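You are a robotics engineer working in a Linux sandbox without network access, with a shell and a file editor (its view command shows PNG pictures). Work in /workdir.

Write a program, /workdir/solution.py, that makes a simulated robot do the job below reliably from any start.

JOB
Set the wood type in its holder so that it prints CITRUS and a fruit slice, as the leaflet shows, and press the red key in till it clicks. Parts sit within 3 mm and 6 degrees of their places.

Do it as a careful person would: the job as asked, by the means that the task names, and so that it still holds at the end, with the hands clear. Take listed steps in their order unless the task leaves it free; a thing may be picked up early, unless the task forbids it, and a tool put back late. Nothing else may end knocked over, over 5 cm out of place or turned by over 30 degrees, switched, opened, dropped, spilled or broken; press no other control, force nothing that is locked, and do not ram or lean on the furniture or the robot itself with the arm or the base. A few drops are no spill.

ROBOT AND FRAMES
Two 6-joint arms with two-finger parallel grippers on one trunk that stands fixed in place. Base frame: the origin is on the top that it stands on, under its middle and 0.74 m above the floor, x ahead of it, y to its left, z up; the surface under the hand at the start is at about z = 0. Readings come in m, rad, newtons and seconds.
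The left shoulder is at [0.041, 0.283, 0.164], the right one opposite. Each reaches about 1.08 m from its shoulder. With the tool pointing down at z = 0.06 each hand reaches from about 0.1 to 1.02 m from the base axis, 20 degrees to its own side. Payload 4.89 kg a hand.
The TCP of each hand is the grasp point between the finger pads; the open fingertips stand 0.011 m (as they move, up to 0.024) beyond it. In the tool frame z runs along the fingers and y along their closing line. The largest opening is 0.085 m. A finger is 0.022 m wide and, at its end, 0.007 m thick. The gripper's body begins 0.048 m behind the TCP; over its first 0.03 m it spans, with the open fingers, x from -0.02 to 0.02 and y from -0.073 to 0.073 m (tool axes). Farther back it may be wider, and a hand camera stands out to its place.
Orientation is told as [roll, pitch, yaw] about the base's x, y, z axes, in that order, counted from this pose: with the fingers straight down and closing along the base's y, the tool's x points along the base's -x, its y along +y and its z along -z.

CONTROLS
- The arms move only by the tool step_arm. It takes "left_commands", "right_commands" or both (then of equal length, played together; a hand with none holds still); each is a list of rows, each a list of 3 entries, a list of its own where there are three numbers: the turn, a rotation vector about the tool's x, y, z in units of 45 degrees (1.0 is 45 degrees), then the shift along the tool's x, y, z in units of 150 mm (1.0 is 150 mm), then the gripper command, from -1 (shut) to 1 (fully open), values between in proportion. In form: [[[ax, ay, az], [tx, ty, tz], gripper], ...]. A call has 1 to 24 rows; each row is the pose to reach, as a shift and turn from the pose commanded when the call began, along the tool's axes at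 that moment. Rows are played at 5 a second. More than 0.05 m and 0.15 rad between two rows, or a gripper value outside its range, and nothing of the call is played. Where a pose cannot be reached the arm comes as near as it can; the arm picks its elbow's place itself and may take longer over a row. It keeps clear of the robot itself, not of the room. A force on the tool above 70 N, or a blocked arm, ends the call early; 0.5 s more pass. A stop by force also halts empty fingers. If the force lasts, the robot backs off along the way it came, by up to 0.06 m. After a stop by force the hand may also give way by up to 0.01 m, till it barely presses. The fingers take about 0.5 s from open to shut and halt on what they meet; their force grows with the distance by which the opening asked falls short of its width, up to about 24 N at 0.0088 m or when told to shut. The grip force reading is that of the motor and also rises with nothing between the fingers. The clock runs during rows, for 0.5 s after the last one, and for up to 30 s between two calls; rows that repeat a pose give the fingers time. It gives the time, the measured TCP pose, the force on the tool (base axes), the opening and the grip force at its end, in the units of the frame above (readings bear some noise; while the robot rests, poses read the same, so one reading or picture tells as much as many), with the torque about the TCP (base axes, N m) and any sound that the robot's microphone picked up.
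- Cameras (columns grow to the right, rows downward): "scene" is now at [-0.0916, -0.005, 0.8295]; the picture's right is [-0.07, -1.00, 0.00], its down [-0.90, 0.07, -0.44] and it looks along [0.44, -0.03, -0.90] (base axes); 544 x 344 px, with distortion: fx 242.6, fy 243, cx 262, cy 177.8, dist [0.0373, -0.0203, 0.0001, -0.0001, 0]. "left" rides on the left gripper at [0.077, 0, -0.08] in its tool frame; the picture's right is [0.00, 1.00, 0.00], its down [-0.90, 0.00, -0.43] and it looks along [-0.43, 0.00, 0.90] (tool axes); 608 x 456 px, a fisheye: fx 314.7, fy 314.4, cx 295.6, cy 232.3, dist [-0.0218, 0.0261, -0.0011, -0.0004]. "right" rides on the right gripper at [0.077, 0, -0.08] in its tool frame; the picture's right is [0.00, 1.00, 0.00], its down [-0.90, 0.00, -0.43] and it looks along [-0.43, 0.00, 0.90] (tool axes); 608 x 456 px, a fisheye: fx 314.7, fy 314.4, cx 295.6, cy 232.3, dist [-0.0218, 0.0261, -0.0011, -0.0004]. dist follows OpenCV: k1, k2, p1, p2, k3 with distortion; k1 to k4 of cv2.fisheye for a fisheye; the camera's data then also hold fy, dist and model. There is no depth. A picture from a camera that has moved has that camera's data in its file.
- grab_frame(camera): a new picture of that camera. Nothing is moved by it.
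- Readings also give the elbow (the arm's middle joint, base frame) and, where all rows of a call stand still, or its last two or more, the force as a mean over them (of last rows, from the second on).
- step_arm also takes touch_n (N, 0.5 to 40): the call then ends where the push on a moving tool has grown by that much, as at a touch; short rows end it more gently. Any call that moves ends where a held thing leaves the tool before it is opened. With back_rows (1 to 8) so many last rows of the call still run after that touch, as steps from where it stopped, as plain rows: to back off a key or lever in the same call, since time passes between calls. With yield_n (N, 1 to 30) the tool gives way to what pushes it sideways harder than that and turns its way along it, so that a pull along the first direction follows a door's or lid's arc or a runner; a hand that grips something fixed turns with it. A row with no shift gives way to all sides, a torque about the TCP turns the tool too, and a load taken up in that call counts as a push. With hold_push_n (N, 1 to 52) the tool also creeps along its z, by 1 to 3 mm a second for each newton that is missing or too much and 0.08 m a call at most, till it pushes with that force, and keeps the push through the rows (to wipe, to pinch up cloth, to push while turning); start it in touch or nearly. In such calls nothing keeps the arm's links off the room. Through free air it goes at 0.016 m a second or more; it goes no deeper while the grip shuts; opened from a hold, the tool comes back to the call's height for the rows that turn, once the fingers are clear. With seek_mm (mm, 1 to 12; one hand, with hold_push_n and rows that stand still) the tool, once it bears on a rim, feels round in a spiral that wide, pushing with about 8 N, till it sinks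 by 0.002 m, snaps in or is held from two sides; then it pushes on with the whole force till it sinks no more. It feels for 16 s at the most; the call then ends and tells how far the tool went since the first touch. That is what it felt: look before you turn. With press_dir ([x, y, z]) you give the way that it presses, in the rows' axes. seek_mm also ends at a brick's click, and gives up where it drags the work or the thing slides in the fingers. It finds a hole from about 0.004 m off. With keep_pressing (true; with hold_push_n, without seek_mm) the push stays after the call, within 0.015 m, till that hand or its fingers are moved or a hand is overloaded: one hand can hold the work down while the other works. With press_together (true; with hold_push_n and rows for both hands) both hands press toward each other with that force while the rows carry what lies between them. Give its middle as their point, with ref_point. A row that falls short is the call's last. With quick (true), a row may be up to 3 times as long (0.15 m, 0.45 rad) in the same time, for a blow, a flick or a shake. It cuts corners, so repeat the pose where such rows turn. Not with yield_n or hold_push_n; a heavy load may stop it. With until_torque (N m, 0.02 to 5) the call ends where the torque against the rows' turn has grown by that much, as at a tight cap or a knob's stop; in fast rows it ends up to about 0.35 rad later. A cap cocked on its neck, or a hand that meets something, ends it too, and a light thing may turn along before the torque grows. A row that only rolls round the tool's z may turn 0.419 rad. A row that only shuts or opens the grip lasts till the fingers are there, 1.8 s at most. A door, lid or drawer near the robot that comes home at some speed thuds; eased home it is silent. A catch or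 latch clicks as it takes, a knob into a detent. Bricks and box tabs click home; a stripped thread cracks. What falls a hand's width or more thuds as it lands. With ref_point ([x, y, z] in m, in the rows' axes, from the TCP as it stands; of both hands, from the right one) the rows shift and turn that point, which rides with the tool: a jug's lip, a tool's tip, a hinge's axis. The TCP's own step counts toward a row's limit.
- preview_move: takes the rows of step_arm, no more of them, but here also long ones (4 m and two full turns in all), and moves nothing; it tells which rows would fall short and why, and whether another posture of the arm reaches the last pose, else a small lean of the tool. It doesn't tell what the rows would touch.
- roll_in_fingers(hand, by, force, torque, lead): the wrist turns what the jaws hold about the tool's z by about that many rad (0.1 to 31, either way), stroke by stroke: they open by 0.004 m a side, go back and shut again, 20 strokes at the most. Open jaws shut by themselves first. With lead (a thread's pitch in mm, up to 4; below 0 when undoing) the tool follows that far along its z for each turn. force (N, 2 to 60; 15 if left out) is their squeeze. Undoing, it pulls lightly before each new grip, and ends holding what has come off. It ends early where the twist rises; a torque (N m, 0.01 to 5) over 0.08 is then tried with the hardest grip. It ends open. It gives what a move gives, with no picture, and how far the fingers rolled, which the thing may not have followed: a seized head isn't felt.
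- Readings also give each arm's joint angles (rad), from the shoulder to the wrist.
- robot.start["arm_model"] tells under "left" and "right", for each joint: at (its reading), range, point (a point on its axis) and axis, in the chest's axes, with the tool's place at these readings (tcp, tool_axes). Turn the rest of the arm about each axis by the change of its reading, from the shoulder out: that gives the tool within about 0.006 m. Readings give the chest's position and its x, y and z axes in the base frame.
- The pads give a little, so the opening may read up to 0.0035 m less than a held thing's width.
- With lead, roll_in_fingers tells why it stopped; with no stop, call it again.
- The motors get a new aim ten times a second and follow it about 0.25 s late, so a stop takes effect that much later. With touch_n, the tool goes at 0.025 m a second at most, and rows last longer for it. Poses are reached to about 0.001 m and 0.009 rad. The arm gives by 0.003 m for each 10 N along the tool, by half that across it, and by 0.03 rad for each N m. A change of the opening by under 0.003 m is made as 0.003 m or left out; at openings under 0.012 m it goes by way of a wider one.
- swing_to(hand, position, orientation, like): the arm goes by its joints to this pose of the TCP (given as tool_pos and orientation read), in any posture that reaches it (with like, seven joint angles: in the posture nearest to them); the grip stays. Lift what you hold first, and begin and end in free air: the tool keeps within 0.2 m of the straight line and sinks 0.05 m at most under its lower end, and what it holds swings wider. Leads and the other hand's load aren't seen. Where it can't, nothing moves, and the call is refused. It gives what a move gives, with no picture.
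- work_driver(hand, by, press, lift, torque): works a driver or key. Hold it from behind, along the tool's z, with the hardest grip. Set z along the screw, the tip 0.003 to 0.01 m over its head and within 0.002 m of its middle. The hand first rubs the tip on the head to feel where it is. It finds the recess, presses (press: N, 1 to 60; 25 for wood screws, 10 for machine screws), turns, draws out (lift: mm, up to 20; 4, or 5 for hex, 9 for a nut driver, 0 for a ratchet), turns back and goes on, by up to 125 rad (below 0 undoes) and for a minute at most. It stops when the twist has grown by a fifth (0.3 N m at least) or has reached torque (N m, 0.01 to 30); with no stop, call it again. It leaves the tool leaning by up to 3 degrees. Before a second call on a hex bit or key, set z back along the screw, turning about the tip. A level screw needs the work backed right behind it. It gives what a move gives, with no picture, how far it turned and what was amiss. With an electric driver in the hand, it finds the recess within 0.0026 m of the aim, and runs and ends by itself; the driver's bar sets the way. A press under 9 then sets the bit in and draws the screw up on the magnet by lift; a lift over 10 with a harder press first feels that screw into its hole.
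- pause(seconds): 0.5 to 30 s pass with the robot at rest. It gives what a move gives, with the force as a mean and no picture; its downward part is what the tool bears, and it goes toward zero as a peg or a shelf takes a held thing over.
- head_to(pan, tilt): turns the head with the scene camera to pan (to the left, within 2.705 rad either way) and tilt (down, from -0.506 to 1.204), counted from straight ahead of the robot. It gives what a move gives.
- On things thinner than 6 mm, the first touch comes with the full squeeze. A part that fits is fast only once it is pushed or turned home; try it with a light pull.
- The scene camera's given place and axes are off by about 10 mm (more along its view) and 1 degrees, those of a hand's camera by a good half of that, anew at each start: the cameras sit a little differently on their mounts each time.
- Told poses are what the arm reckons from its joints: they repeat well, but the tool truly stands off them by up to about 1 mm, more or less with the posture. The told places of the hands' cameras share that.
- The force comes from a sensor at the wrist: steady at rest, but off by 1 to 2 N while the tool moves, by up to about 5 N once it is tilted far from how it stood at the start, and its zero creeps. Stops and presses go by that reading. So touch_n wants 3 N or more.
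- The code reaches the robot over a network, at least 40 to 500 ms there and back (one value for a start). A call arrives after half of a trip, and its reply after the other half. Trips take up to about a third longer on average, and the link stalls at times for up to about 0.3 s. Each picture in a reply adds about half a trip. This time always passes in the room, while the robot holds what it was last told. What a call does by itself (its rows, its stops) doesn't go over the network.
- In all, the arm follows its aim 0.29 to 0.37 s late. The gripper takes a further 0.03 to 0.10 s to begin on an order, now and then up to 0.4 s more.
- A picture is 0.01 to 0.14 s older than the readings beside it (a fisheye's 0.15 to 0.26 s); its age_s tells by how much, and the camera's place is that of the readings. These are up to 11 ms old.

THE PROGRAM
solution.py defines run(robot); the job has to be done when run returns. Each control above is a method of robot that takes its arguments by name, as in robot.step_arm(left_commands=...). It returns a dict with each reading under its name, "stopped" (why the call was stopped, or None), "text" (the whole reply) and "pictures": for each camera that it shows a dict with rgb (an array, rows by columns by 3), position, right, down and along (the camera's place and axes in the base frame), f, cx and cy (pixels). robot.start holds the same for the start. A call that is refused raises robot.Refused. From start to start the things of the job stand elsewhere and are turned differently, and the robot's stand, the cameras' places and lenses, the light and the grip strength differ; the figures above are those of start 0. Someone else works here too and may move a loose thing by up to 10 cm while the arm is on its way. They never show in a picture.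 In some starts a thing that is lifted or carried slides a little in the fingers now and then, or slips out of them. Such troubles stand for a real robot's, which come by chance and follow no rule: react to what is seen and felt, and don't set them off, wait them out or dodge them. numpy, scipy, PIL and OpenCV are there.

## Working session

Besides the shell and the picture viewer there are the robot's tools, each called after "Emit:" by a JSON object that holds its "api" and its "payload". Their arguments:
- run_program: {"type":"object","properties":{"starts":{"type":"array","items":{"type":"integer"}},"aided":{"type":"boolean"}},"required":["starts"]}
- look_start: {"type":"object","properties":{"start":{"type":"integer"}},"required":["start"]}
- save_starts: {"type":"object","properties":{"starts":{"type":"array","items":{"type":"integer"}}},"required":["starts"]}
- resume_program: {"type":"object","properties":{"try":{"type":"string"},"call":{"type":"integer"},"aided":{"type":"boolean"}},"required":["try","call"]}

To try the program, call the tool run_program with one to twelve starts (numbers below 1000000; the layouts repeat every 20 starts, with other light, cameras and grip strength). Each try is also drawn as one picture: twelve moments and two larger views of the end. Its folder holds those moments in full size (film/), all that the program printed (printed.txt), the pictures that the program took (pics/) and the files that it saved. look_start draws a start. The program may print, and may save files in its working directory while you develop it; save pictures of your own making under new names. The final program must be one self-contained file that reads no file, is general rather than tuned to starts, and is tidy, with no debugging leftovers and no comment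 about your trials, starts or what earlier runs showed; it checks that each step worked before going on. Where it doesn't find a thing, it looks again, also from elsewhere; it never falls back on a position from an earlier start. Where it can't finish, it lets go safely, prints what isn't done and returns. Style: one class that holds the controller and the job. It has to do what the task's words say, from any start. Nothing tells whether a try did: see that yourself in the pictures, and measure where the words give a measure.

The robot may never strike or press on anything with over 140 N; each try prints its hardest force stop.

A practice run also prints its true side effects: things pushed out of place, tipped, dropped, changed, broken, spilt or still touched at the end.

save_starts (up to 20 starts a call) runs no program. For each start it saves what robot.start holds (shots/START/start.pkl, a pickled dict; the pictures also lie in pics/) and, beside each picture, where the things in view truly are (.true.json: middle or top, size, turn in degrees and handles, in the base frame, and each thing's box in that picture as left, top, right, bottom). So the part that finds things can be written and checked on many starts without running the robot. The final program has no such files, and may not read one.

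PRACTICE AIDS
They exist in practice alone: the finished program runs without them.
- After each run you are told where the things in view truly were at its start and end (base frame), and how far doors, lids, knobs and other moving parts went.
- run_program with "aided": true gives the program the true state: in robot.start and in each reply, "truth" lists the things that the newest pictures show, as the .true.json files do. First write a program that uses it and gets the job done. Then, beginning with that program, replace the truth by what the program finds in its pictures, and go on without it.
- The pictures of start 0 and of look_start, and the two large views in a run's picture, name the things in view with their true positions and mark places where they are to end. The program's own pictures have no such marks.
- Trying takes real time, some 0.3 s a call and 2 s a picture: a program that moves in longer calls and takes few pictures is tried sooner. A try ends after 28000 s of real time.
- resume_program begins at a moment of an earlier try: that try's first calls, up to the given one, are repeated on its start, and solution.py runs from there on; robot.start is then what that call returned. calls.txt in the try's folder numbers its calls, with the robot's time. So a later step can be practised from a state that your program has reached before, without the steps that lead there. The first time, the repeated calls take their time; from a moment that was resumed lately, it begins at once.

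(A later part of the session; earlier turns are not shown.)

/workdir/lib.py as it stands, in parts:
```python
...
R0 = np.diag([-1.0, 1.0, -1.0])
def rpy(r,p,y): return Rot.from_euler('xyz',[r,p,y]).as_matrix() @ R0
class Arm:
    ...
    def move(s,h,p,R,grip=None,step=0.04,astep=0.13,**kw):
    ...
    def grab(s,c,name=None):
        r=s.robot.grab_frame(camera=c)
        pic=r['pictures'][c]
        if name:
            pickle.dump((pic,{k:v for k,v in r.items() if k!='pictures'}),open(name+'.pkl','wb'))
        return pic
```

View /workdir/v/a.png

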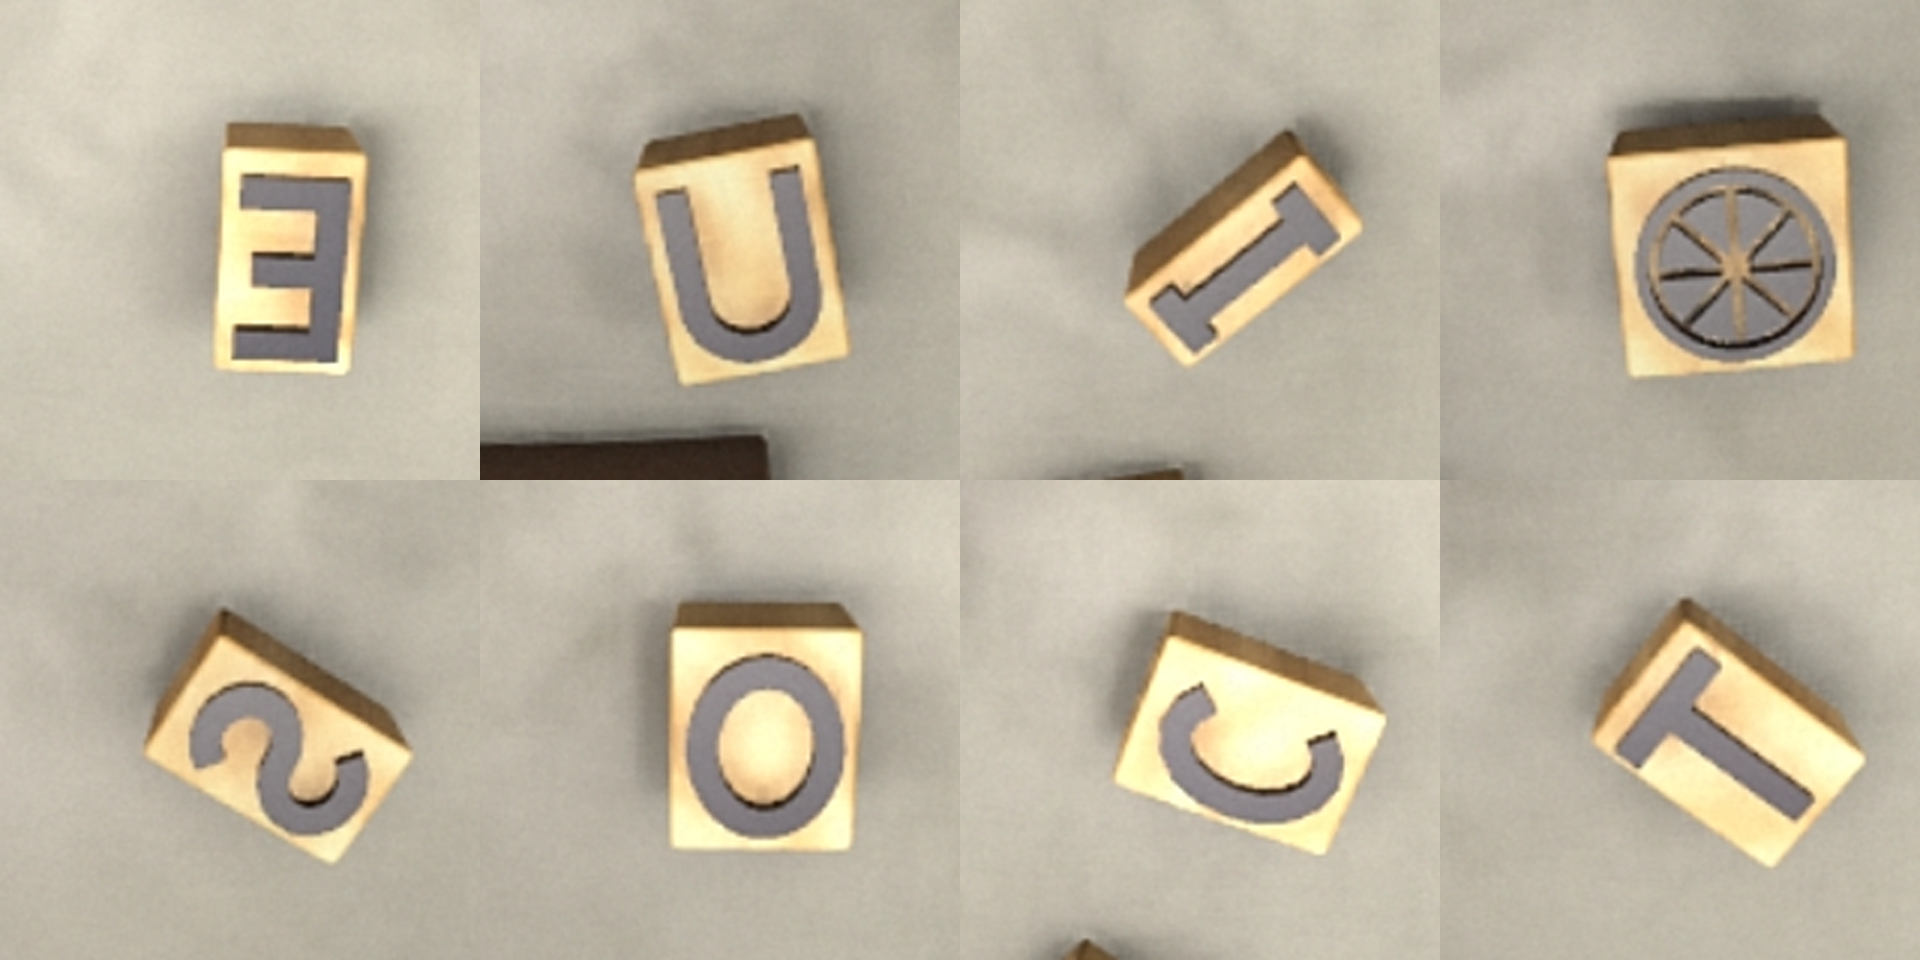

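```bash
cd /workdir; cat > cam.py <<'EOF'
import numpy as np, cv2, pickle
from scipy.spatial.transform import Rotation as Rot
class View:
    def __init__(s,pic,fix=None):
        s.pic=pic; s.rgb=pic['rgb']
        A=np.array([pic['right'],pic['down'],pic['along']],float).T
        u,_,vt=np.linalg.svd(A); s.R0=u@vt; s.p0=np.array(pic['position'],float)
        s.f=np.array([pic['f'],pic['fy']]); s.c=np.array([pic['cx'],pic['cy']]); s.k=np.array(pic['dist'],float)
        s.fish=pic['model']=='fisheye'
        s.set(np.zeros(6) if fix is None else fix)
    def set(s,fix):
        s.p=s.p0+s.R0@fix[:3]; s.R=s.R0@Rot.from_rotvec(fix[3:6]).as_matrix()
    def project(s,P):
        q=(np.asarray(P,float)-s.p)@s.R
        if s.fish:
            r=np.hypot(q[...,0],q[...,1])+1e-12; t=np.arctan2(r,q[...,2]); t2=t*t; k=s.k
            g=t*(1+t2*(k[0]+t2*(k[1]+t2*(k[2]+t2*k[3]))))/r
            return q[...,:2]*g[...,None]*s.f+s.c
        x=q[...,:2]/q[...,2:]; r2=(x**2).sum(-1,keepdims=True); k=s.k
        return x*(1+r2*(k[0]+r2*k[1]))*s.f+s.c
    def ray(s,uv):
        x=(np.asarray(uv,float)-s.c)/s.f; rd=np.linalg.norm(x,axis=-1)+1e-12; t=rd.copy(); k=s.k
        for _ in range(8):
            t2=t*t
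            t=rd/(1+t2*(k[0]+t2*(k[1]+t2*(k[2]+t2*k[3])))) if s.fish else rd/(1+t2*(k[0]+t2*k[1]))
        if not s.fish: t=np.arctan(t)
        q=np.concatenate([x/rd[...,None]*np.sin(t)[...,None],np.cos(t)[...,None]],-1)
        return q@s.R.T
    def onplane(s,uv,z):
        d=s.ray(uv); return s.p+d*((z-s.p[2])/d[...,2])[...,None]
    def ortho(s,c,yaw,z,w,h,res):
        xs=(np.arange(int(round(w/res)))+0.5)*res-w/2; ys=h/2-(np.arange(int(round(h/res)))+0.5)*res
        X,Y=np.meshgrid(xs,ys); ca,sa=np.cos(yaw),np.sin(yaw)
        P=np.stack([c[0]+ca*X-sa*Y,c[1]+sa*X+ca*Y,np.full_like(X,z)],-1)
        uv=s.project(P).astype(np.float32)
        return cv2.remap(s.rgb,uv[...,0],uv[...,1],cv2.INTER_CUBIC)
def load(p,fix=None): return View(pickle.load(open(p,'rb'))[0],fix)
EOF
cat > cal1.py <<'EOF'
from cam import *
from scipy.optimize import least_squares
V=[load('runs/004_start0/h%02d.pkl'%k) for k in range(13)]
# rough screws from view 11 (upright picture coordinates /0.7)
v=V[11]
uv=np.array([[1392-1277,796-638],[1617-1277,783-638],[1630-1277,838-638],[1387-1277,858-638]])/0.7
uv=np.array([607,455])-uv
S=v.onplane(uv,0.014); print(S)
def find(v,p,r):
    x,y=np.round(p).astype(int)
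    if not(12<x<596 and 12<y<444): return None
    g=v.rgb[...,2].astype(np.float32)
    d=cv2.GaussianBlur(g,(0,0),2.5)-cv2.GaussianBlur(g,(0,0),6)
    x0,y0=max(x-r,8),max(y-r,8); w=d[y0:min(y+r+1,448),x0:min(x+r+1,600)]
    j,i=np.unravel_index(w.argmax(),w.shape)
    if w.max()<20: return None
    X,Y=x0+i,y0+j
    w=g[Y-8:Y+9,X-8:X+9]; bg=np.median(w); m=np.clip((w-bg-15)/30,0,1)
    yy,xx=np.mgrid[-8:9,-8:9]; m*= (xx**2+yy**2<60)
    return np.array([X+(m*xx).sum()/m.sum(),Y+(m*yy).sum()/m.sum()])
x=np.r_[np.zeros(6),S.ravel()]
for r in (20,12,5,4):
    obs=[]
    for k,v in enumerate(V):
        v.set(x[:6])
        for j in range(4):
            q=find(v,v.project(x[6:].reshape(4,3)[j]),r)
            if q is not None: obs.append((k,j,q))
    def res(x):
        for v in V: v.set(x[:6])
        S=x[6:].reshape(4,3)
        return np.concatenate([V[k].project(S[j])-q for k,j,q in obs]+[x[:3]/0.01,x[3:6]/0.03])
    o=least_squares(res,x,loss='cauchy',f_scale=1.0,x_scale=0.01); x=o.x
    print(len(obs),np.round(x[:6],4),np.median(abs(o.fun)))
S=x[6:].reshape(4,3); print(S, S.mean(0),[np.linalg.norm(S[i]-S[i-1]) for i in range(4)], np.degrees(np.arctan2(*(S[1]+S[2]-S[0]-S[3])[[1,0]])))
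for (k,j,q),e in zip(obs,o.fun.reshape(-1,2)): print(k,j,np.round(e,2),end='; ')
np.save('v/fix0.npy',x)
EOF
python3 cal1.py
```

```text
[[ 0.29705154  0.0358388   0.014     ]
 [ 0.31294265 -0.19988033  0.014     ]
 [ 0.25187504 -0.20209347  0.014     ]
 [ 0.23429768  0.03065406  0.014     ]]/workdir/cal1.py:20: RuntimeWarning: invalid value encountered in scalar divide
  return np.array([X+(m*xx).sum()/m.sum(),Y+(m*yy).sum()/m.sum()])
Traceback (most recent call last):
  File "/workdir/cal1.py", line 33, in <module>
    o=least_squares(res,x,loss='cauchy',f_scale=1.0,x_scale=0.01); x=o.x
ValueError: Residuals are not finite in the initial point.
```

```bash
cd /workdir; sed -i 's/^    return np.array(\[X+(m\*xx)/    if m.sum()<5: return None\n&/' cal1.py; python3 cal1.py
```

```text
[[ 0.29705154  0.0358388   0.014     ]
 [ 0.31294265 -0.19988033  0.014     ]
 [ 0.25187504 -0.20209347  0.014     ]
 [ 0.23429768  0.03065406  0.014     ]]
43 [ 0.0049  0.0029  0.0082 -0.0099 -0.0078  0.0085] 0.28207764987033457
44 [ 0.0048  0.0031  0.0082 -0.0089 -0.007   0.0085] 0.29214992597174927
42 [ 0.0047  0.0032  0.0082 -0.0084 -0.0068  0.008 ] 0.2700940265987742
42 [ 0.0047  0.0032  0.0082 -0.0084 -0.0068  0.008 ] 0.2700926906682573
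[[ 0.3023147   0.03431604  0.01706949]
 [ 0.31674447 -0.1867619   0.01785185]
 [ 0.25707601 -0.19098874  0.01779802]
 [ 0.24246705  0.03028184  0.01762407]] [ 0.27965056 -0.07828819  0.01758586] [np.float64(0.05998603299598551), np.float64(0.2215497395616245), np.float64(0.05981800541569344), np.float64(0.22175238096498445)] -86.24410986898167
0 0 [-0.44 -0.13]; 0 1 [0.16 0.17]; 0 2 [-0.36  0.15]; 0 3 [0.4  0.51]; 1 1 [-0.06  0.08]; 1 3 [-0.34  0.04]; 2 0 [-0.25 -0.33]; 2 3 [ 0.06 -0.46]; 3 0 [ 0.12 -0.16]; 3 2 [-0.31  0.04]; 3 3 [0.27 0.32]; 4 1 [ 0.13 -0.26]; 4 2 [ 0.18 -0.01]; 4 3 [ 0.43 -0.41]; 5 0 [0.31 0.02]; 5 1 [-0.49 -0.14]; 5 2 [-0.19 -0.34]; 5 3 [-0.1  -0.47]; 6 0 [0.22 0.13]; 6 1 [-0.08  0.1 ]; 6 2 [-0.27  0.05]; 7 1 [-0.06 -1.01]; 7 2 [ 0.14 -0.91]; 7 3 [-0.35 -0.42]; 8 0 [-0.49  0.32]; 8 2 [-0.37  0.35]; 8 3 [ 0.11 -0.23]; 9 0 [-0.22  0.18]; 9 2 [-0.21  0.09]; 9 3 [ 0.25 -0.22]; 10 0 [0.36 0.06]; 10 1 [-0.07  0.73]; 10 2 [0.61 0.73]; 10 3 [-0.14  0.34]; 11 0 [0.33 0.47]; 11 1 [0.18 0.47]; 11 2 [-0.23  0.72]; 11 3 [0.73 1.06]; 12 0 [-0.11 -2.56]; 12 1 [ 0.57 -0.4 ]; 12 2 [ 0.57 -0.45]; 12 3 [-0.89 -0.1 ]; 
```

```bash
cd /workdir; cat > m1.py <<'EOF'
from cam import *
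x=np.load('v/fix0.npy'); S=x[6:].reshape(4,3); c=S.mean(0); yaw=np.radians(-86.244)
V=[load('runs/004_start0/h%02d.pkl'%k,x[:6]) for k in range(13)]
ims=[]
for k in (0,3,8,12):
    im=V[k].ortho(c,yaw,0.027,0.26,0.09,0.0002)[...,::-1].copy()
    for X in np.arange(-120,121,10): cv2.line(im,(650+X*5,0),(650+X*5,12 if X%50 else 25),(255,0,0),1)
    for Y in np.arange(-40,41,5): cv2.line(im,(0,225+Y*5),(12 if Y%20 else 25,225+Y*5),(255,0,0),1)
    ims.append(im)
cv2.imwrite('v/a.png',np.vstack(ims))
EOF
python3 m1.py
```

```text
(no output)
```

View /workdir/v/a.png

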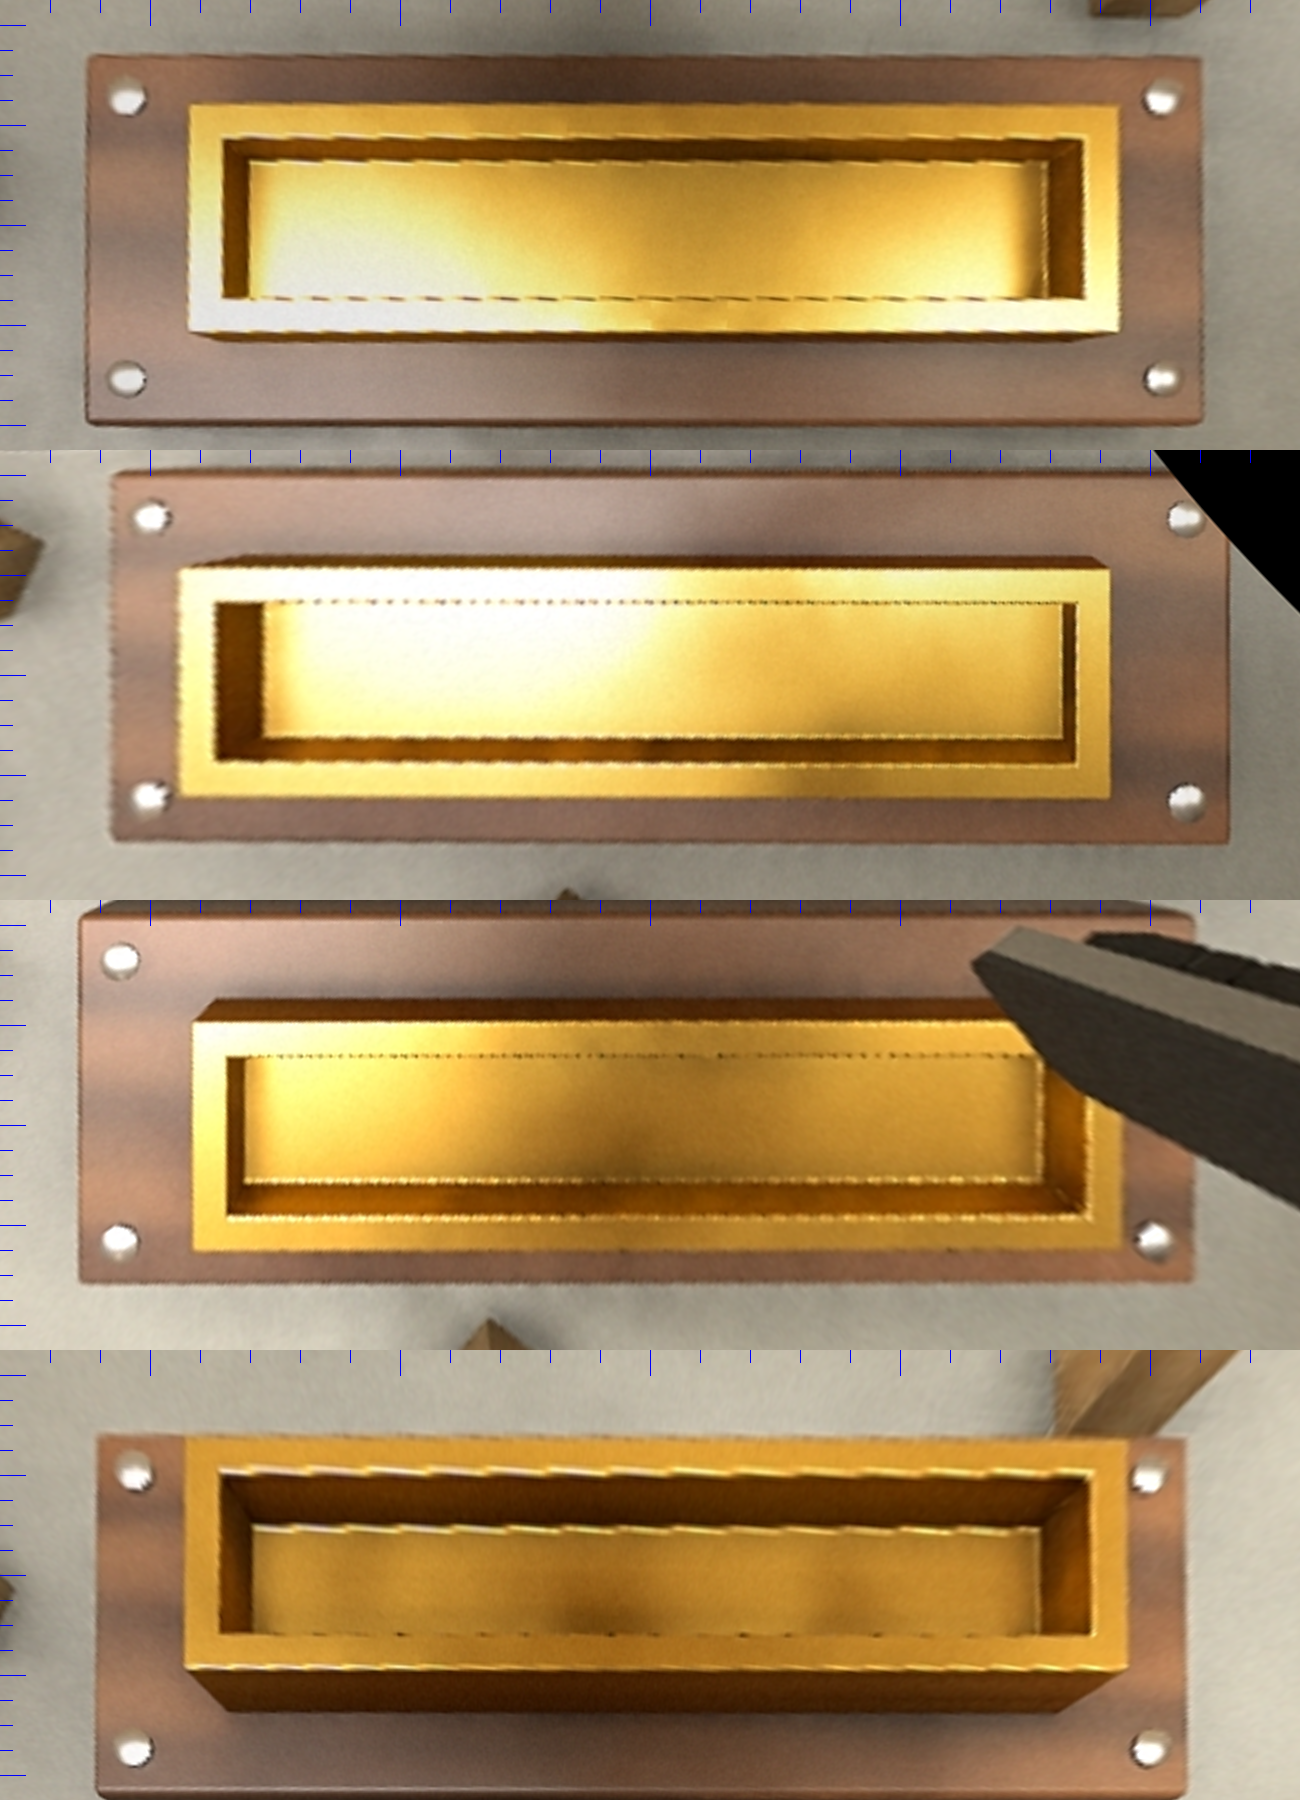

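```bash
cd /workdir; cat > m2.py <<'EOF'
from cam import *
from scipy.optimize import least_squares
x0=np.load('v/fix0.npy'); S=x0[6:].reshape(4,3); c=S.mean(0)
V=[load('runs/004_start0/h%02d.pkl'%k,x0[:6]) for k in range(13)]
for v in V: v.g=cv2.GaussianBlur(v.rgb[...,:2].astype(np.float32).mean(-1),(0,0),0.7)
# params: fix6, x,y,yaw, zt, a_out,b_out,a_in,b_in, zf, a_base,b_base,zb
x=np.r_[x0[:6],c[0],c[1],np.radians(-86.244),0.030,0.090,0.022,0.0835,0.0155,0.018,0.119,0.039,0.016]
def rect(a,b,z):
    P=[];N=[]
    for s in (-1,1):
        for t in np.linspace(-0.95,0.95,40): P.append([a*t,s*b,z]); N.append([0,s,0])
        for t in np.linspace(-0.8,0.8,10): P.append([s*a,b*t,z]); N.append([s,0,0])
    return np.array(P),np.array(N,float)
def model(x):
    R=Rot.from_rotvec([0,0,x[8]]).as_matrix(); o=np.array([x[6],x[7],0])
    A=[rect(x[10],x[11],x[9]),rect(x[12],x[13],x[9]),rect(x[12],x[13],x[14]),rect(x[15],x[16],x[17])]
    P=np.vstack([a[0] for a in A])@R.T+o; N=np.vstack([a[1] for a in A])@R.T
    return P,N
kind=np.repeat(np.arange(4),100); pol=np.array([-1,1,-1,1])[kind]
for r in (5,3,2,2):
    obs=[]
    P,N=model(x); T=np.cross(N,[0,0,1])
    for k,v in enumerate(V):
        v.set(x[:6]); uv=v.project(P); t=v.project(P+1e-4*T)-uv; n=t[:,::-1]*[1,-1]; n/=np.linalg.norm(n,axis=1,keepdims=True)
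        n*=np.sign(((v.project(P+1e-4*N)-uv)*n).sum(1))[:,None]
        e=v.p-P; e/=np.linalg.norm(e,axis=1,keepdims=True); f=(e*N).sum(1)
        ok=np.where(kind==0,(f<0)|(f>0.1),np.where(kind==3,f<0,f<-0.1))&(uv>10).all(1)&(uv<[598,446]).all(1)
        s=np.arange(-r-0.5,r+0.51,0.25); Q=(uv[:,None]+s[None,:,None]*n[:,None]).astype(np.float32)
        g=cv2.remap(v.g,Q[...,0],Q[...,1],cv2.INTER_CUBIC); d=(g[:,4:]-g[:,:-4])*pol[:,None]; s=s[2:-2]
        j=d.argmax(1); ok&=(j>0)&(j<len(s)-1)&(d.max(1)>8)&(g.min(1)>50)
        i=np.nonzero(ok)[0]; j=j[i]; a,b,cc=d[i,j-1],d[i,j],d[i,j+1]
        off=s[j]+0.25*0.5*(a-cc)/(a-2*b+cc-1e-9)
        obs.append((k,i,uv[i]+off[:,None]*n[i],n[i]))
    def res(x):
        P,N=model(x); out=[]
        for k,i,q,n in obs:
            V[k].set(x[:6]); out.append(((V[k].project(P[i])-q)*n).sum(1))
        return np.concatenate(out)
    o=least_squares(res,x,loss='cauchy',f_scale=0.7,x_scale=0.01); x=o.x
    print(len(o.fun),np.round(x*1000,2),np.median(abs(o.fun)))
np.save('v/fix1.npy',x)
# per-view pose offset
for k,i,q,n in obs:
    V[k].set(x[:6]); P,N=model(x)
    o=least_squares(lambda d:((V[k].project(P[i]+d*1e-3)-q)*n).sum(1),np.zeros(3),loss='cauchy',f_scale=0.5)
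    print(k,len(i),np.round(o.x,2),np.median(abs(o.fun)).round(2))
EOF
python3 m2.py
cat lib.py > solution.py; cat >> solution.py <<'EOF'
def run(robot):
    a=Arm(robot)
    h='right'
    a.move(h,[0.42,-0.258,0.33],rpy(0,0,0))
    a.move(h,[0.28,-0.08,0.12],rpy(0,0,1.57))
    def st(rows,tag,**kw):
        t=time.time()
        r=robot.step_arm(right_commands=rows,**kw); a.last=r
        print(tag,r['clock'],np.round(np.array(r['right_tool_pos'])*1000,1),r['right_orientation'],r['right_joint angles'],r['right_wrist_force'],r['right_opening'],r['right_grasp_force'],r['stopped'])
        return r
    Z=[0,0,0]
    for k in range(3): st([[Z,Z,1]],'hold')
    for k in range(8): st([[Z,[0,0.0002/0.15,0],1]],'+0.2y')
    for k in range(8): st([[Z,[0,-0.0002/0.15,0],1]],'-0.2y')
    for k in range(5): st([[Z,[0,0,0.002/0.15],1]],'+2z')
    for k in range(3): st([[Z,Z,1]]*5,'hold5')
    print(robot.pause(seconds=1)['text'])
    for k in range(3): st([[Z,[0,0,-0.01/0.15],1]],'-10z')
    for k in range(3): st([[Z,[0,0,0.01/0.15],1]]*4,'+10z hold')
    for g in (0.5,0,-0.3,-0.5,-1): st([[Z,Z,g]],'grip %g'%g); a.grab(h,'grip%g'%g)
    for g in (-1,-0.3,0,0.5,1):
        a.move(h,[0.2,-0.2,0.06],rpy(0,0,1.57),grip=g)
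        a.move(h,[0.2,-0.2,0.035],rpy(0,0,1.57),grip=g)
        r=st([[Z,[0,0,0.002*k/0.15],g] for k in range(1,16)],'touch %g'%g,touch_n=3)
        print(r['text'].split('\n')[0])
        a.move(h,[0.2,-0.2,0.06],rpy(0,0,1.57),grip=g)
EOF
```

```text
3447 [    4.8      2.46     8.21   -12.24    -7.       5.34   279.63   -78.66
 -1502.94    30.76    90.29    22.11    83.6     15.47    20.79   120.49
    40.04    16.94] 0.23427967133133792
3497 [    4.79     2.45     8.21   -12.31    -6.99     5.52   279.63   -78.66
 -1503.1     30.74    90.3     22.11    83.61    15.47    20.79   120.48
    40.03    16.96] 0.23284238828998363
3509 [    4.79     2.46     8.19   -12.26    -6.94     5.45   279.63   -78.67
 -1503.02    30.75    90.31    22.11    83.61    15.46    20.83   120.49
    40.03    16.97] 0.2304320757064067
3506 [    4.79     2.45     8.2    -12.28    -6.98     5.44   279.63   -78.67
 -1503.04    30.74    90.3     22.11    83.61    15.47    20.82   120.47
    40.03    16.97] 0.23149678304317328
0 273 [-0.01  0.04 -0.14] 0.22
1 251 [-0.09  0.25  0.17] 0.15
2 291 [0.02 0.31 0.09] 0.26
3 276 [ 0.11 -0.1   0.23] 0.13
4 299 [0.01 0.06 0.13] 0.18
5 320 [ 0.05  0.07 -0.  ] 0.22
6 279 [ 0.17 -0.07 -0.21] 0.23
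7 248 [-0.09 -0.18  0.06] 0.18
8 260 [ 0.28 -0.04  0.15] 0.23
9 252 [ 0.18 -0.13  0.26] 0.21
10 275 [-0.01  0.11  0.15] 0.18
11 280 [-0.13 -0.21 -0.2 ] 0.17
12 202 [ 0.08 -0.07  0.03] 0.24
```

Emit:
{"api": "run_program", "payload": {"starts": [0]}}

```text
start 0: the program ran to its end; ended at 91 s after 66 calls; force stops 0; side effects: none; picture: runs/005_start0/film.png
truly, at the start (base frame, m): letter c block middle [0.287, 0.096, 0.012], turned 159.0 degrees; letter i block middle [0.42, -0.209, 0.012], turned 40.0 degrees; letter t block middle [0.231, 0.115, 0.012], turned -38.0 degrees; letter r block middle [0.199, -0.053, 0.012], turned -125.0 degrees; letter u block middle [0.362, -0.194, 0.012], turned -86.0 degrees; letter s block middle [0.386, 0.022, 0.012], turned 147.0 degrees; fruit slice block middle [0.436, -0.045, 0.012], turned 94.0 degrees; locking key middle [0.402, -0.346, 0.008], turned 130.0 degrees; leaflet middle [0.59, -0.075, 0.133], turned -84.0 degrees; letter o block middle [0.313, 0.164, 0.012], turned -91.0 degrees; blue whole pan middle [0.398, -0.516, 0.006], turned -79.0 degrees; yellow whole pan middle [0.326, -0.439, 0.006], turned -94.0 degrees; letter e block middle [0.267, -0.33, 0.012], turned -93.0 degrees
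truly, at the end (base frame, m): letter c block middle [0.287, 0.096, 0.012], turned 159.0 degrees; letter i block middle [0.42, -0.209, 0.012], turned 40.0 degrees; letter t block middle [0.231, 0.115, 0.012], turned -38.0 degrees; letter r block middle [0.199, -0.053, 0.012], turned -125.0 degrees; letter u block middle [0.362, -0.194, 0.012], turned -86.0 degrees; letter s block middle [0.386, 0.022, 0.012], turned 147.0 degrees; fruit slice block middle [0.436, -0.045, 0.012], turned 94.0 degrees; locking key middle [0.402, -0.346, 0.008], turned 130.0 degrees; letter e block middle [0.267, -0.33, 0.012], turned -93.0 degrees; pink whole pan middle [0.26, -0.444, 0.006], turned -83.0 degrees; yellow whole pan middle [0.326, -0.439, 0.006], turned -94.0 degrees; orange whole pan middle [0.33, -0.493, 0.006], turned -94.0 degrees; brown whole pan middle [0.334, -0.547, 0.006], turned -80.0 degrees; blue whole pan middle [0.398, -0.516, 0.006], turned -79.0 degrees; letter o block middle [0.313, 0.164, 0.012], turned -91.0 degrees; leaflet middle [0.59, -0.075, 0.133], turned -84.0 degrees
ove [ 0.2  -0.2   0.06] err [ 0.0005  0.0002 -0.0004] [ 0.002 -0.    -0.001] None 65.0 []
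right move [ 0.2  -0.2   0.06] err [-0.0003  0.      0.0005] [ 0.     0.001 -0.001] None 66.1 []
right move [ 0.2   -0.2    0.035] err [-0.0002 -0.0008  0.0003] [-0.007 -0.     0.008] None 67.3 []
touch -0.3 69.6 [ 200.5 -200.4   23.6] [-0.002, 0.003, 1.578] [0.466, -0.29, 0.0, 2.754, 2.464, 1.574, -1.112] [0.3, 0.2, 1.0] 0.0299 0.0 stopped in row 8 (right hand): the force on the tool changed by as much as was asked; the commanded pose now lies on the row's line, as far along as the tool got
clock: 69.6
right move [ 0.2  -0.2   0.06] err [-0.0004  0.0002 -0.0006] [-0.002 -0.003 -0.002] None 70.8 []
right move [ 0.2  -0.2   0.06] err [-0.0001  0.0004  0.0006] [-0.003 -0.002 -0.001] None 72.6 []
right move [ 0.2   -0.2    0.035] err [-0.0001 -0.0006  0.0001] [ 0.005  0.007 -0.001] None 73.7 []
touch 0 76.3 [ 200.2 -200.4   22.2] [0.005, -0.005, 1.569] [0.456, -0.29, 0.0, 2.759, 2.468, 1.564, -1.114] [0.0, 0.1, 1.0] 0.0428 0.1 stopped in row 9 (right hand): the force on the tool changed by as much as was asked; the commanded pose now lies on the row's line, as far along as the tool got
clock: 76.3
right move [ 0.2  -0.2   0.06] err [-0.0009 -0.0002 -0.0003] [-0.004 -0.003 -0.001] None 77.4 []
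right move [ 0.2  -0.2   0.06] err [0.0006 0.0007 0.0008] [ 0.005  0.005 -0.001] None 78.5 []
right move [ 0.2   -0.2    0.035] err [-0.0002 -0.0002  0.    ] [-0.005 -0.002 -0.001] None 79.7 []
touch 0.5 82.6 [ 200.8 -200.1   18.1] [-0.002, 0.004, 1.569] [0.468, -0.26, 0.0, 2.763, 2.501, 1.576, -1.101] [0.6, 0.4, 1.3] 0.0639 0.1 stopped in row 10 (right hand): the force on the tool changed by as much as was asked; the commanded pose now lies on the row's line, as far along as the tool got
clock: 82.6
right move [ 0.2  -0.2   0.06] err [-0.0008 -0.0004 -0.0001] [0.    0.    0.006] None 83.9 []
right move [ 0.2  -0.2   0.06] err [ 0.0002 -0.0005  0.    ] [ 0.     0.002 -0.001] None 85.7 []
right move [ 0.2   -0.2    0.035] err [-0.0006  0.      0.0005] [ 0.     0.002 -0.001] None 86.8 []
touch 1 89.3 [ 199.7 -199.1   22.9] [-0.002, 0.0, 1.569] [0.469, -0.284, 0.0, 2.756, 2.471, 1.573, -1.1] [-0.8, 0.0, 1.6] 0.0853 0.1 stopped in row 8 (right hand): the force on the tool changed by as much as was asked; the commanded pose now lies on the row's line, as far along as the tool got
clock: 89.3
right move [ 0.2  -0.2   0.06] err [ 0.0002 -0.0006 -0.0001] [ 0.002 -0.    -0.001] None 90.5 []
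```

```bash
cd /workdir; cut -c1-190 runs/005_start0/printed.txt | head -75; python3 -c "
import cv2,numpy as np,pickle
P='runs/005_start0/'
L=lambda n: pickle.load(open(P+'grip'+n+'.pkl','rb'))[0]['rgb'][::-1,::-1,::-1][:260]
cv2.imwrite('v/a.png',np.vstack([np.hstack([L(n) for n in r]) for r in (('0.5','0'),('-0.3','-1'))]))
"
```

```text
right move [ 0.42  -0.258  0.33 ] err [-0.0004  0.     -0.0003] [ 0.    -0.003  0.   ] None 1.8 []
right move [ 0.28 -0.08  0.12] err [-0.0002  0.0006  0.0008] [-0.003  0.002 -0.003] None 5.3 []
hold 6.5 [279.7 -79.6 120.9] [0.002, 0.0, 1.569] [0.66, -0.093, 0.0, 2.272, 2.18, 1.569, -0.909] [0.1, -0.1, 0.2] 0.0853 0.1 None
hold 7.6 [279.7 -79.6 120.9] [0.002, 0.0, 1.569] [0.66, -0.091, 0.0, 2.272, 2.18, 1.569, -0.909] [0.3, -0.2, 0.3] 0.0853 0.0 None
hold 8.8 [279.7 -79.6 120.9] [0.002, 0.0, 1.569] [0.66, -0.093, 0.0, 2.272, 2.18, 1.569, -0.909] [0.4, -0.1, 0.2] 0.0853 0.1 None
+0.2y 10.0 [279.7 -79.6 120.9] [0.002, 0.0, 1.569] [0.66, -0.093, 0.0, 2.272, 2.18, 1.569, -0.909] [0.3, -0.4, 0.3] 0.0853 0.1 None
+0.2y 11.1 [279.7 -79.6 120.9] [0.002, 0.0, 1.569] [0.66, -0.093, 0.0, 2.272, 2.18, 1.569, -0.909] [0.4, -0.2, 0.2] 0.0853 0.0 None
+0.2y 12.4 [279.7 -79.6 120.9] [0.002, 0.0, 1.569] [0.66, -0.093, 0.0, 2.272, 2.18, 1.569, -0.909] [0.4, -0.1, 0.4] 0.0853 0.2 None
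+0.2y 13.5 [279.7 -79.6 120.9] [0.002, 0.0, 1.569] [0.66, -0.093, 0.0, 2.272, 2.18, 1.569, -0.909] [0.4, -0.1, 0.3] 0.0853 0.0 None
+0.2y 14.7 [278.7 -79.7 120.8] [0.002, 0.0, 1.569] [0.661, -0.093, 0.0, 2.272, 2.18, 1.569, -0.906] [0.6, -0.1, 0.2] 0.0853 0.1 None
+0.2y 15.8 [278.7 -79.6 120.8] [0.002, 0.0, 1.569] [0.661, -0.093, 0.0, 2.272, 2.18, 1.569, -0.908] [0.5, 0.0, 0.0] 0.0853 0.1 None
+0.2y 17.0 [278.7 -79.7 120.8] [0.002, 0.0, 1.569] [0.661, -0.093, 0.0, 2.272, 2.18, 1.569, -0.908] [0.3, -0.1, 0.1] 0.0853 0.1 None
+0.2y 18.1 [278.7 -79.7 120.8] [0.002, 0.0, 1.569] [0.661, -0.093, 0.0, 2.272, 2.18, 1.569, -0.908] [0.3, 0.1, -0.1] 0.0853 0.0 None
-0.2y 19.2 [278.7 -79.7 120.8] [0.002, 0.0, 1.569] [0.661, -0.093, 0.0, 2.272, 2.18, 1.569, -0.908] [0.3, -0.3, 0.2] 0.0853 0.0 None
-0.2y 20.4 [278.7 -79.7 120.9] [0.002, 0.0, 1.569] [0.661, -0.093, 0.0, 2.272, 2.18, 1.569, -0.908] [0.5, -0.3, 0.1] 0.0853 0.1 None
-0.2y 21.6 [278.7 -79.7 120.8] [0.002, 0.0, 1.569] [0.661, -0.093, 0.0, 2.272, 2.18, 1.569, -0.908] [0.2, 0.0, 0.2] 0.0853 0.1 None
-0.2y 22.7 [278.7 -79.7 120.8] [0.002, 0.0, 1.569] [0.661, -0.093, 0.0, 2.272, 2.18, 1.569, -0.908] [0.3, 0.0, 0.1] 0.0853 0.1 None
-0.2y 23.9 [278.7 -79.7 120.9] [0.002, 0.0, 1.569] [0.661, -0.093, 0.0, 2.272, 2.18, 1.569, -0.908] [0.5, -0.1, -0.1] 0.0853 0.0 None
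-0.2y 25.0 [279.9 -79.7 120.6] [0.002, 0.0, 1.569] [0.66, -0.091, 0.0, 2.272, 2.18, 1.569, -0.909] [0.7, -0.3, 0.1] 0.0853 0.0 None
-0.2y 26.1 [279.8 -79.7 120.6] [0.002, 0.0, 1.569] [0.66, -0.091, 0.0, 2.272, 2.18, 1.569, -0.908] [0.4, -0.3, 0.2] 0.0853 0.1 None
-0.2y 27.3 [279.8 -79.7 120.6] [0.002, 0.0, 1.569] [0.66, -0.091, 0.0, 2.272, 2.18, 1.569, -0.909] [0.4, -0.3, 0.2] 0.0853 0.1 None
+2z 28.4 [279.6 -79.7 118.7] [0.002, 0.0, 1.569] [0.66, -0.087, 0.0, 2.276, 2.187, 1.569, -0.908] [0.2, -0.2, 0.5] 0.0853 0.1 None
+2z 29.6 [279.9 -79.6 116.7] [0.002, 0.0, 1.569] [0.66, -0.084, 0.0, 2.278, 2.194, 1.569, -0.908] [0.4, 0.0, 0.5] 0.0853 0.0 None
+2z 30.7 [279.6 -79.4 114.5] [0.002, 0.0, 1.569] [0.66, -0.08, 0.0, 2.281, 2.199, 1.569, -0.908] [-0.2, 0.4, 0.4] 0.0853 0.1 None
+2z 31.9 [279.6 -79.4 112.5] [0.002, 0.0, 1.569] [0.66, -0.077, 0.0, 2.285, 2.208, 1.569, -0.908] [0.3, 0.2, 0.5] 0.0853 0.0 None
+2z 33.1 [279.7 -79.4 110.6] [0.002, 0.0, 1.569] [0.66, -0.073, 0.0, 2.288, 2.213, 1.569, -0.908] [0.4, 0.0, 0.6] 0.0853 0.1 None
hold5 35.0 [279.6 -79.5 110.5] [0.002, 0.0, 1.569] [0.66, -0.073, 0.0, 2.288, 2.213, 1.569, -0.908] [0.3, -0.2, 0.3] 0.0853 0.1 None
hold5 37.0 [279.6 -79.5 110.6] [0.002, 0.0, 1.569] [0.66, -0.073, 0.0, 2.288, 2.213, 1.569, -0.908] [0.6, 0.0, 0.6] 0.0853 0.1 None
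hold5 39.0 [279.6 -79.5 110.5] [0.002, 0.0, 1.569] [0.66, -0.073, 0.0, 2.288, 2.213, 1.569, -0.908] [0.5, -0.2, 0.5] 0.0853 0.2 None
clock: 40.8
left_tool_pos: [0.5149, 0.2223, 0.3525]
left_orientation: [-0.002, 0.002, 0.0]
left_wrist_force: [-0.2, 0.4, -0.3]
left_mean force: [-0.02, 0.03, -0.12]
left_wrist_torque: [-0.06, -0.02, -0.01]
left_opening: 0.0853
left_grasp_force: 0.2
left_joint angles: [0.136, -0.033, 0.0, 1.59, 1.555, 1.569, 0.134]
left_elbow: [0.0447, 0.4149, 0.5889]
right_tool_pos: [0.2796, -0.0795, 0.1106]
right_orientation: [0.002, 0.0, 1.569]
right_wrist_force: [0.5, -0.1, 0.3]
right_mean force: [0.39, -0.18, 0.41]
right_wrist_torque: [0.02, 0.07, 0.02]
right_opening: 0.0853
right_grasp_force: 0.0
right_joint angles: [0.66, -0.073, 0.0, 2.288, 2.213, 1.569, -0.908]
right_elbow: [0.0309, -0.4329, 0.5878]
chest position: [-0.0001, 0.0, 0.164]
chest axes: [[1.0, 0.0, 0.0], [0.0, 1.0, 0.0], [0.0, 0.0, 1.0]]
head pan, tilt: [-0.073, 1.117]
-10z 41.9 [279.5 -79.5 120.5] [0.002, 0.0, 1.569] [0.66, -0.093, 0.0, 2.272, 2.18, 1.569, -0.908] [0.4, 0.1, -0.1] 0.0853 0.1 None
-10z 43.0 [279.4 -79.8 130.8] [0.002, 0.0, 1.569] [0.66, -0.11, 0.0, 2.257, 2.147, 1.569, -0.908] [0.2, 0.1, -0.2] 0.0853 0.0 None
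-10z 44.2 [280.2 -79.9 140.9] [0.002, 0.0, 1.569] [0.658, -0.126, 0.0, 2.239, 2.114, 1.569, -0.909] [0.3, -0.3, -0.2] 0.0853 0.2 None
+10z hold 45.9 [280.2 -79.8 130.4] [0.002, 0.0, 1.569] [0.658, -0.108, 0.0, 2.257, 2.147, 1.569, -0.909] [0.3, 0.1, 0.4] 0.0853 0.1 None
+10z hold 47.7 [280.1 -79.9 120.8] [0.002, 0.0, 1.569] [0.658, -0.093, 0.0, 2.272, 2.18, 1.569, -0.909] [0.4, -0.1, 0.6] 0.0853 0.0 None
+10z hold 49.4 [279.8 -80.1 110.8] [0.002, 0.0, 1.569] [0.658, -0.075, 0.0, 2.288, 2.211, 1.569, -0.909] [0.4, 0.0, 0.7] 0.0853 0.1 None
grip 0.5 50.8 [279.8 -80.1 110.8] [0.002, 0.0, 1.569] [0.658, -0.075, 0.0, 2.288, 2.211, 1.569, -0.909] [0.1, 0.0, 0.4] 0.0639 0.0 None
grip 0 52.6 [279.8 -80.1 110.8] [0.002, 0.0, 1.569] [0.658, -0.075, 0.0, 2.288, 2.211, 1.569, -0.909] [0.4, 0.1, 0.5] 0.0432 0.1 None
grip -0.3 54.4 [279.8 -80.1 110.8] [0.002, 0.0, 1.569] [0.658, -0.075, 0.0, 2.288, 2.211, 1.569, -0.909] [0.3, 0.1, 0.6] 0.0299 0.1 None
grip -0.5 56.2 [279.8 -80.1 110.8] [0.002, 0.0, 1.569] [0.658, -0.075, 0.0, 2.288, 2.211, 1.569, -0.909] [0.5, 0.0, 0.5] 0.0211 0.0 None
grip -1 58.0 [279.8 -80.1 110.8] [0.002, 0.0, 1.569] [0.658, -0.075, 0.0, 2.288, 2.211, 1.569, -0.909] [0.5, 0.2, 0.6] 0.0 18.3 None
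right move [ 0.2  -0.2   0.06] err [ 0.      0.0004 -0.0002] [ 0.003 -0.    -0.001] None 60.3 []
right move [ 0.2   -0.2    0.035] err [ 0.0003 -0.0003  0.0004] [ 0.     0.003 -0.001] None 61.4 []
touch -1 63.9 [ 199.6 -200.2   24.1] [0.002, 0.0, 1.569] [0.463, -0.295, 0.0, 2.756, 2.459, 1.569, -1.105] [0.4, 0.2, 1.2] 0.0 18.5 stopped in row 8 (right hand): the force on the tool chang
clock: 63.9
right move [ 0.2  -0.2   0.06] err [ 0.0005  0.0002 -0.0004] [ 0.002 -0.    -0.001] None 65.0 []
right move [ 0.2  -0.2   0.06] err [-0.0003  0.      0.0005] [ 0.     0.001 -0.001] None 66.1 []
right move [ 0.2   -0.2    0.035] err [-0.0002 -0.0008  0.0003] [-0.007 -0.     0.008] None 67.3 []
touch -0.3 69.6 [ 200.5 -200.4   23.6] [-0.002, 0.003, 1.578] [0.466, -0.29, 0.0, 2.754, 2.464, 1.574, -1.112] [0.3, 0.2, 1.0] 0.0299 0.0 stopped in row 8 (right hand): the force on the tool
clock: 69.6
right move [ 0.2  -0.2   0.06] err [-0.0004  0.0002 -0.0006] [-0.002 -0.003 -0.002] None 70.8 []
right move [ 0.2  -0.2   0.06] err [-0.0001  0.0004  0.0006] [-0.003 -0.002 -0.001] None 72.6 []
right move [ 0.2   -0.2    0.035] err [-0.0001 -0.0006  0.0001] [ 0.005  0.007 -0.001] None 73.7 []
touch 0 76.3 [ 200.2 -200.4   22.2] [0.005, -0.005, 1.569] [0.456, -0.29, 0.0, 2.759, 2.468, 1.564, -1.114] [0.0, 0.1, 1.0] 0.0428 0.1 stopped in row 9 (right hand): the force on the tool ch
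```

View /workdir/v/a.png

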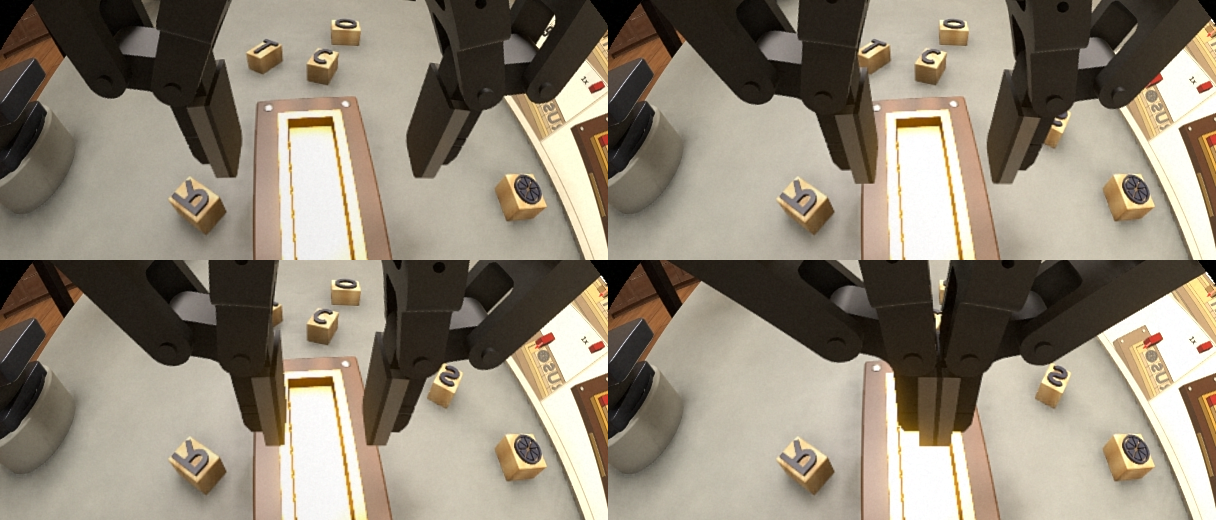

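```bash
cd /workdir; cat > m3.py <<'EOF'
from cam import *
x=np.load('v/fix1.npy')
T=dict(e=(0.267,-0.33,-93,'b_e'),u=(0.362,-0.194,-86,'h10'),i=(0.42,-0.209,40,'b_i'),f=(0.436,-0.045,94,'b_f'),s=(0.386,0.022,147,'b_s'),o=(0.313,0.164,-91,'b_o'),c=(0.287,0.096,159,'b_c'),t=(0.231,0.115,-38,'b_t'),r=(0.199,-0.053,-125,'h01'))
T['u']=(0.362,-0.191,-79,'b_u')
ims=[]
for n,(a,b,y,f) in T.items():
    v=load('runs/004_start0/%s.pkl'%f,x[:6])
    im=v.ortho([a,b],np.radians(y),0.023,0.040,0.040,0.0001)[...,::-1].copy()
    for X in np.arange(-15,16,5):
        cv2.line(im,(200+X*10,0),(200+X*10,399),(255,0,0) if X else (0,0,255),1); cv2.line(im,(0,200+X*10),(399,200+X*10),(255,0,0) if X else (0,0,255),1)
    ims.append(im)
cv2.imwrite('v/a.png',np.vstack([np.hstack(ims[3*i:3*i+3]) for i in range(3)]))
EOF
python3 m3.py
```

```text
(no output)
```

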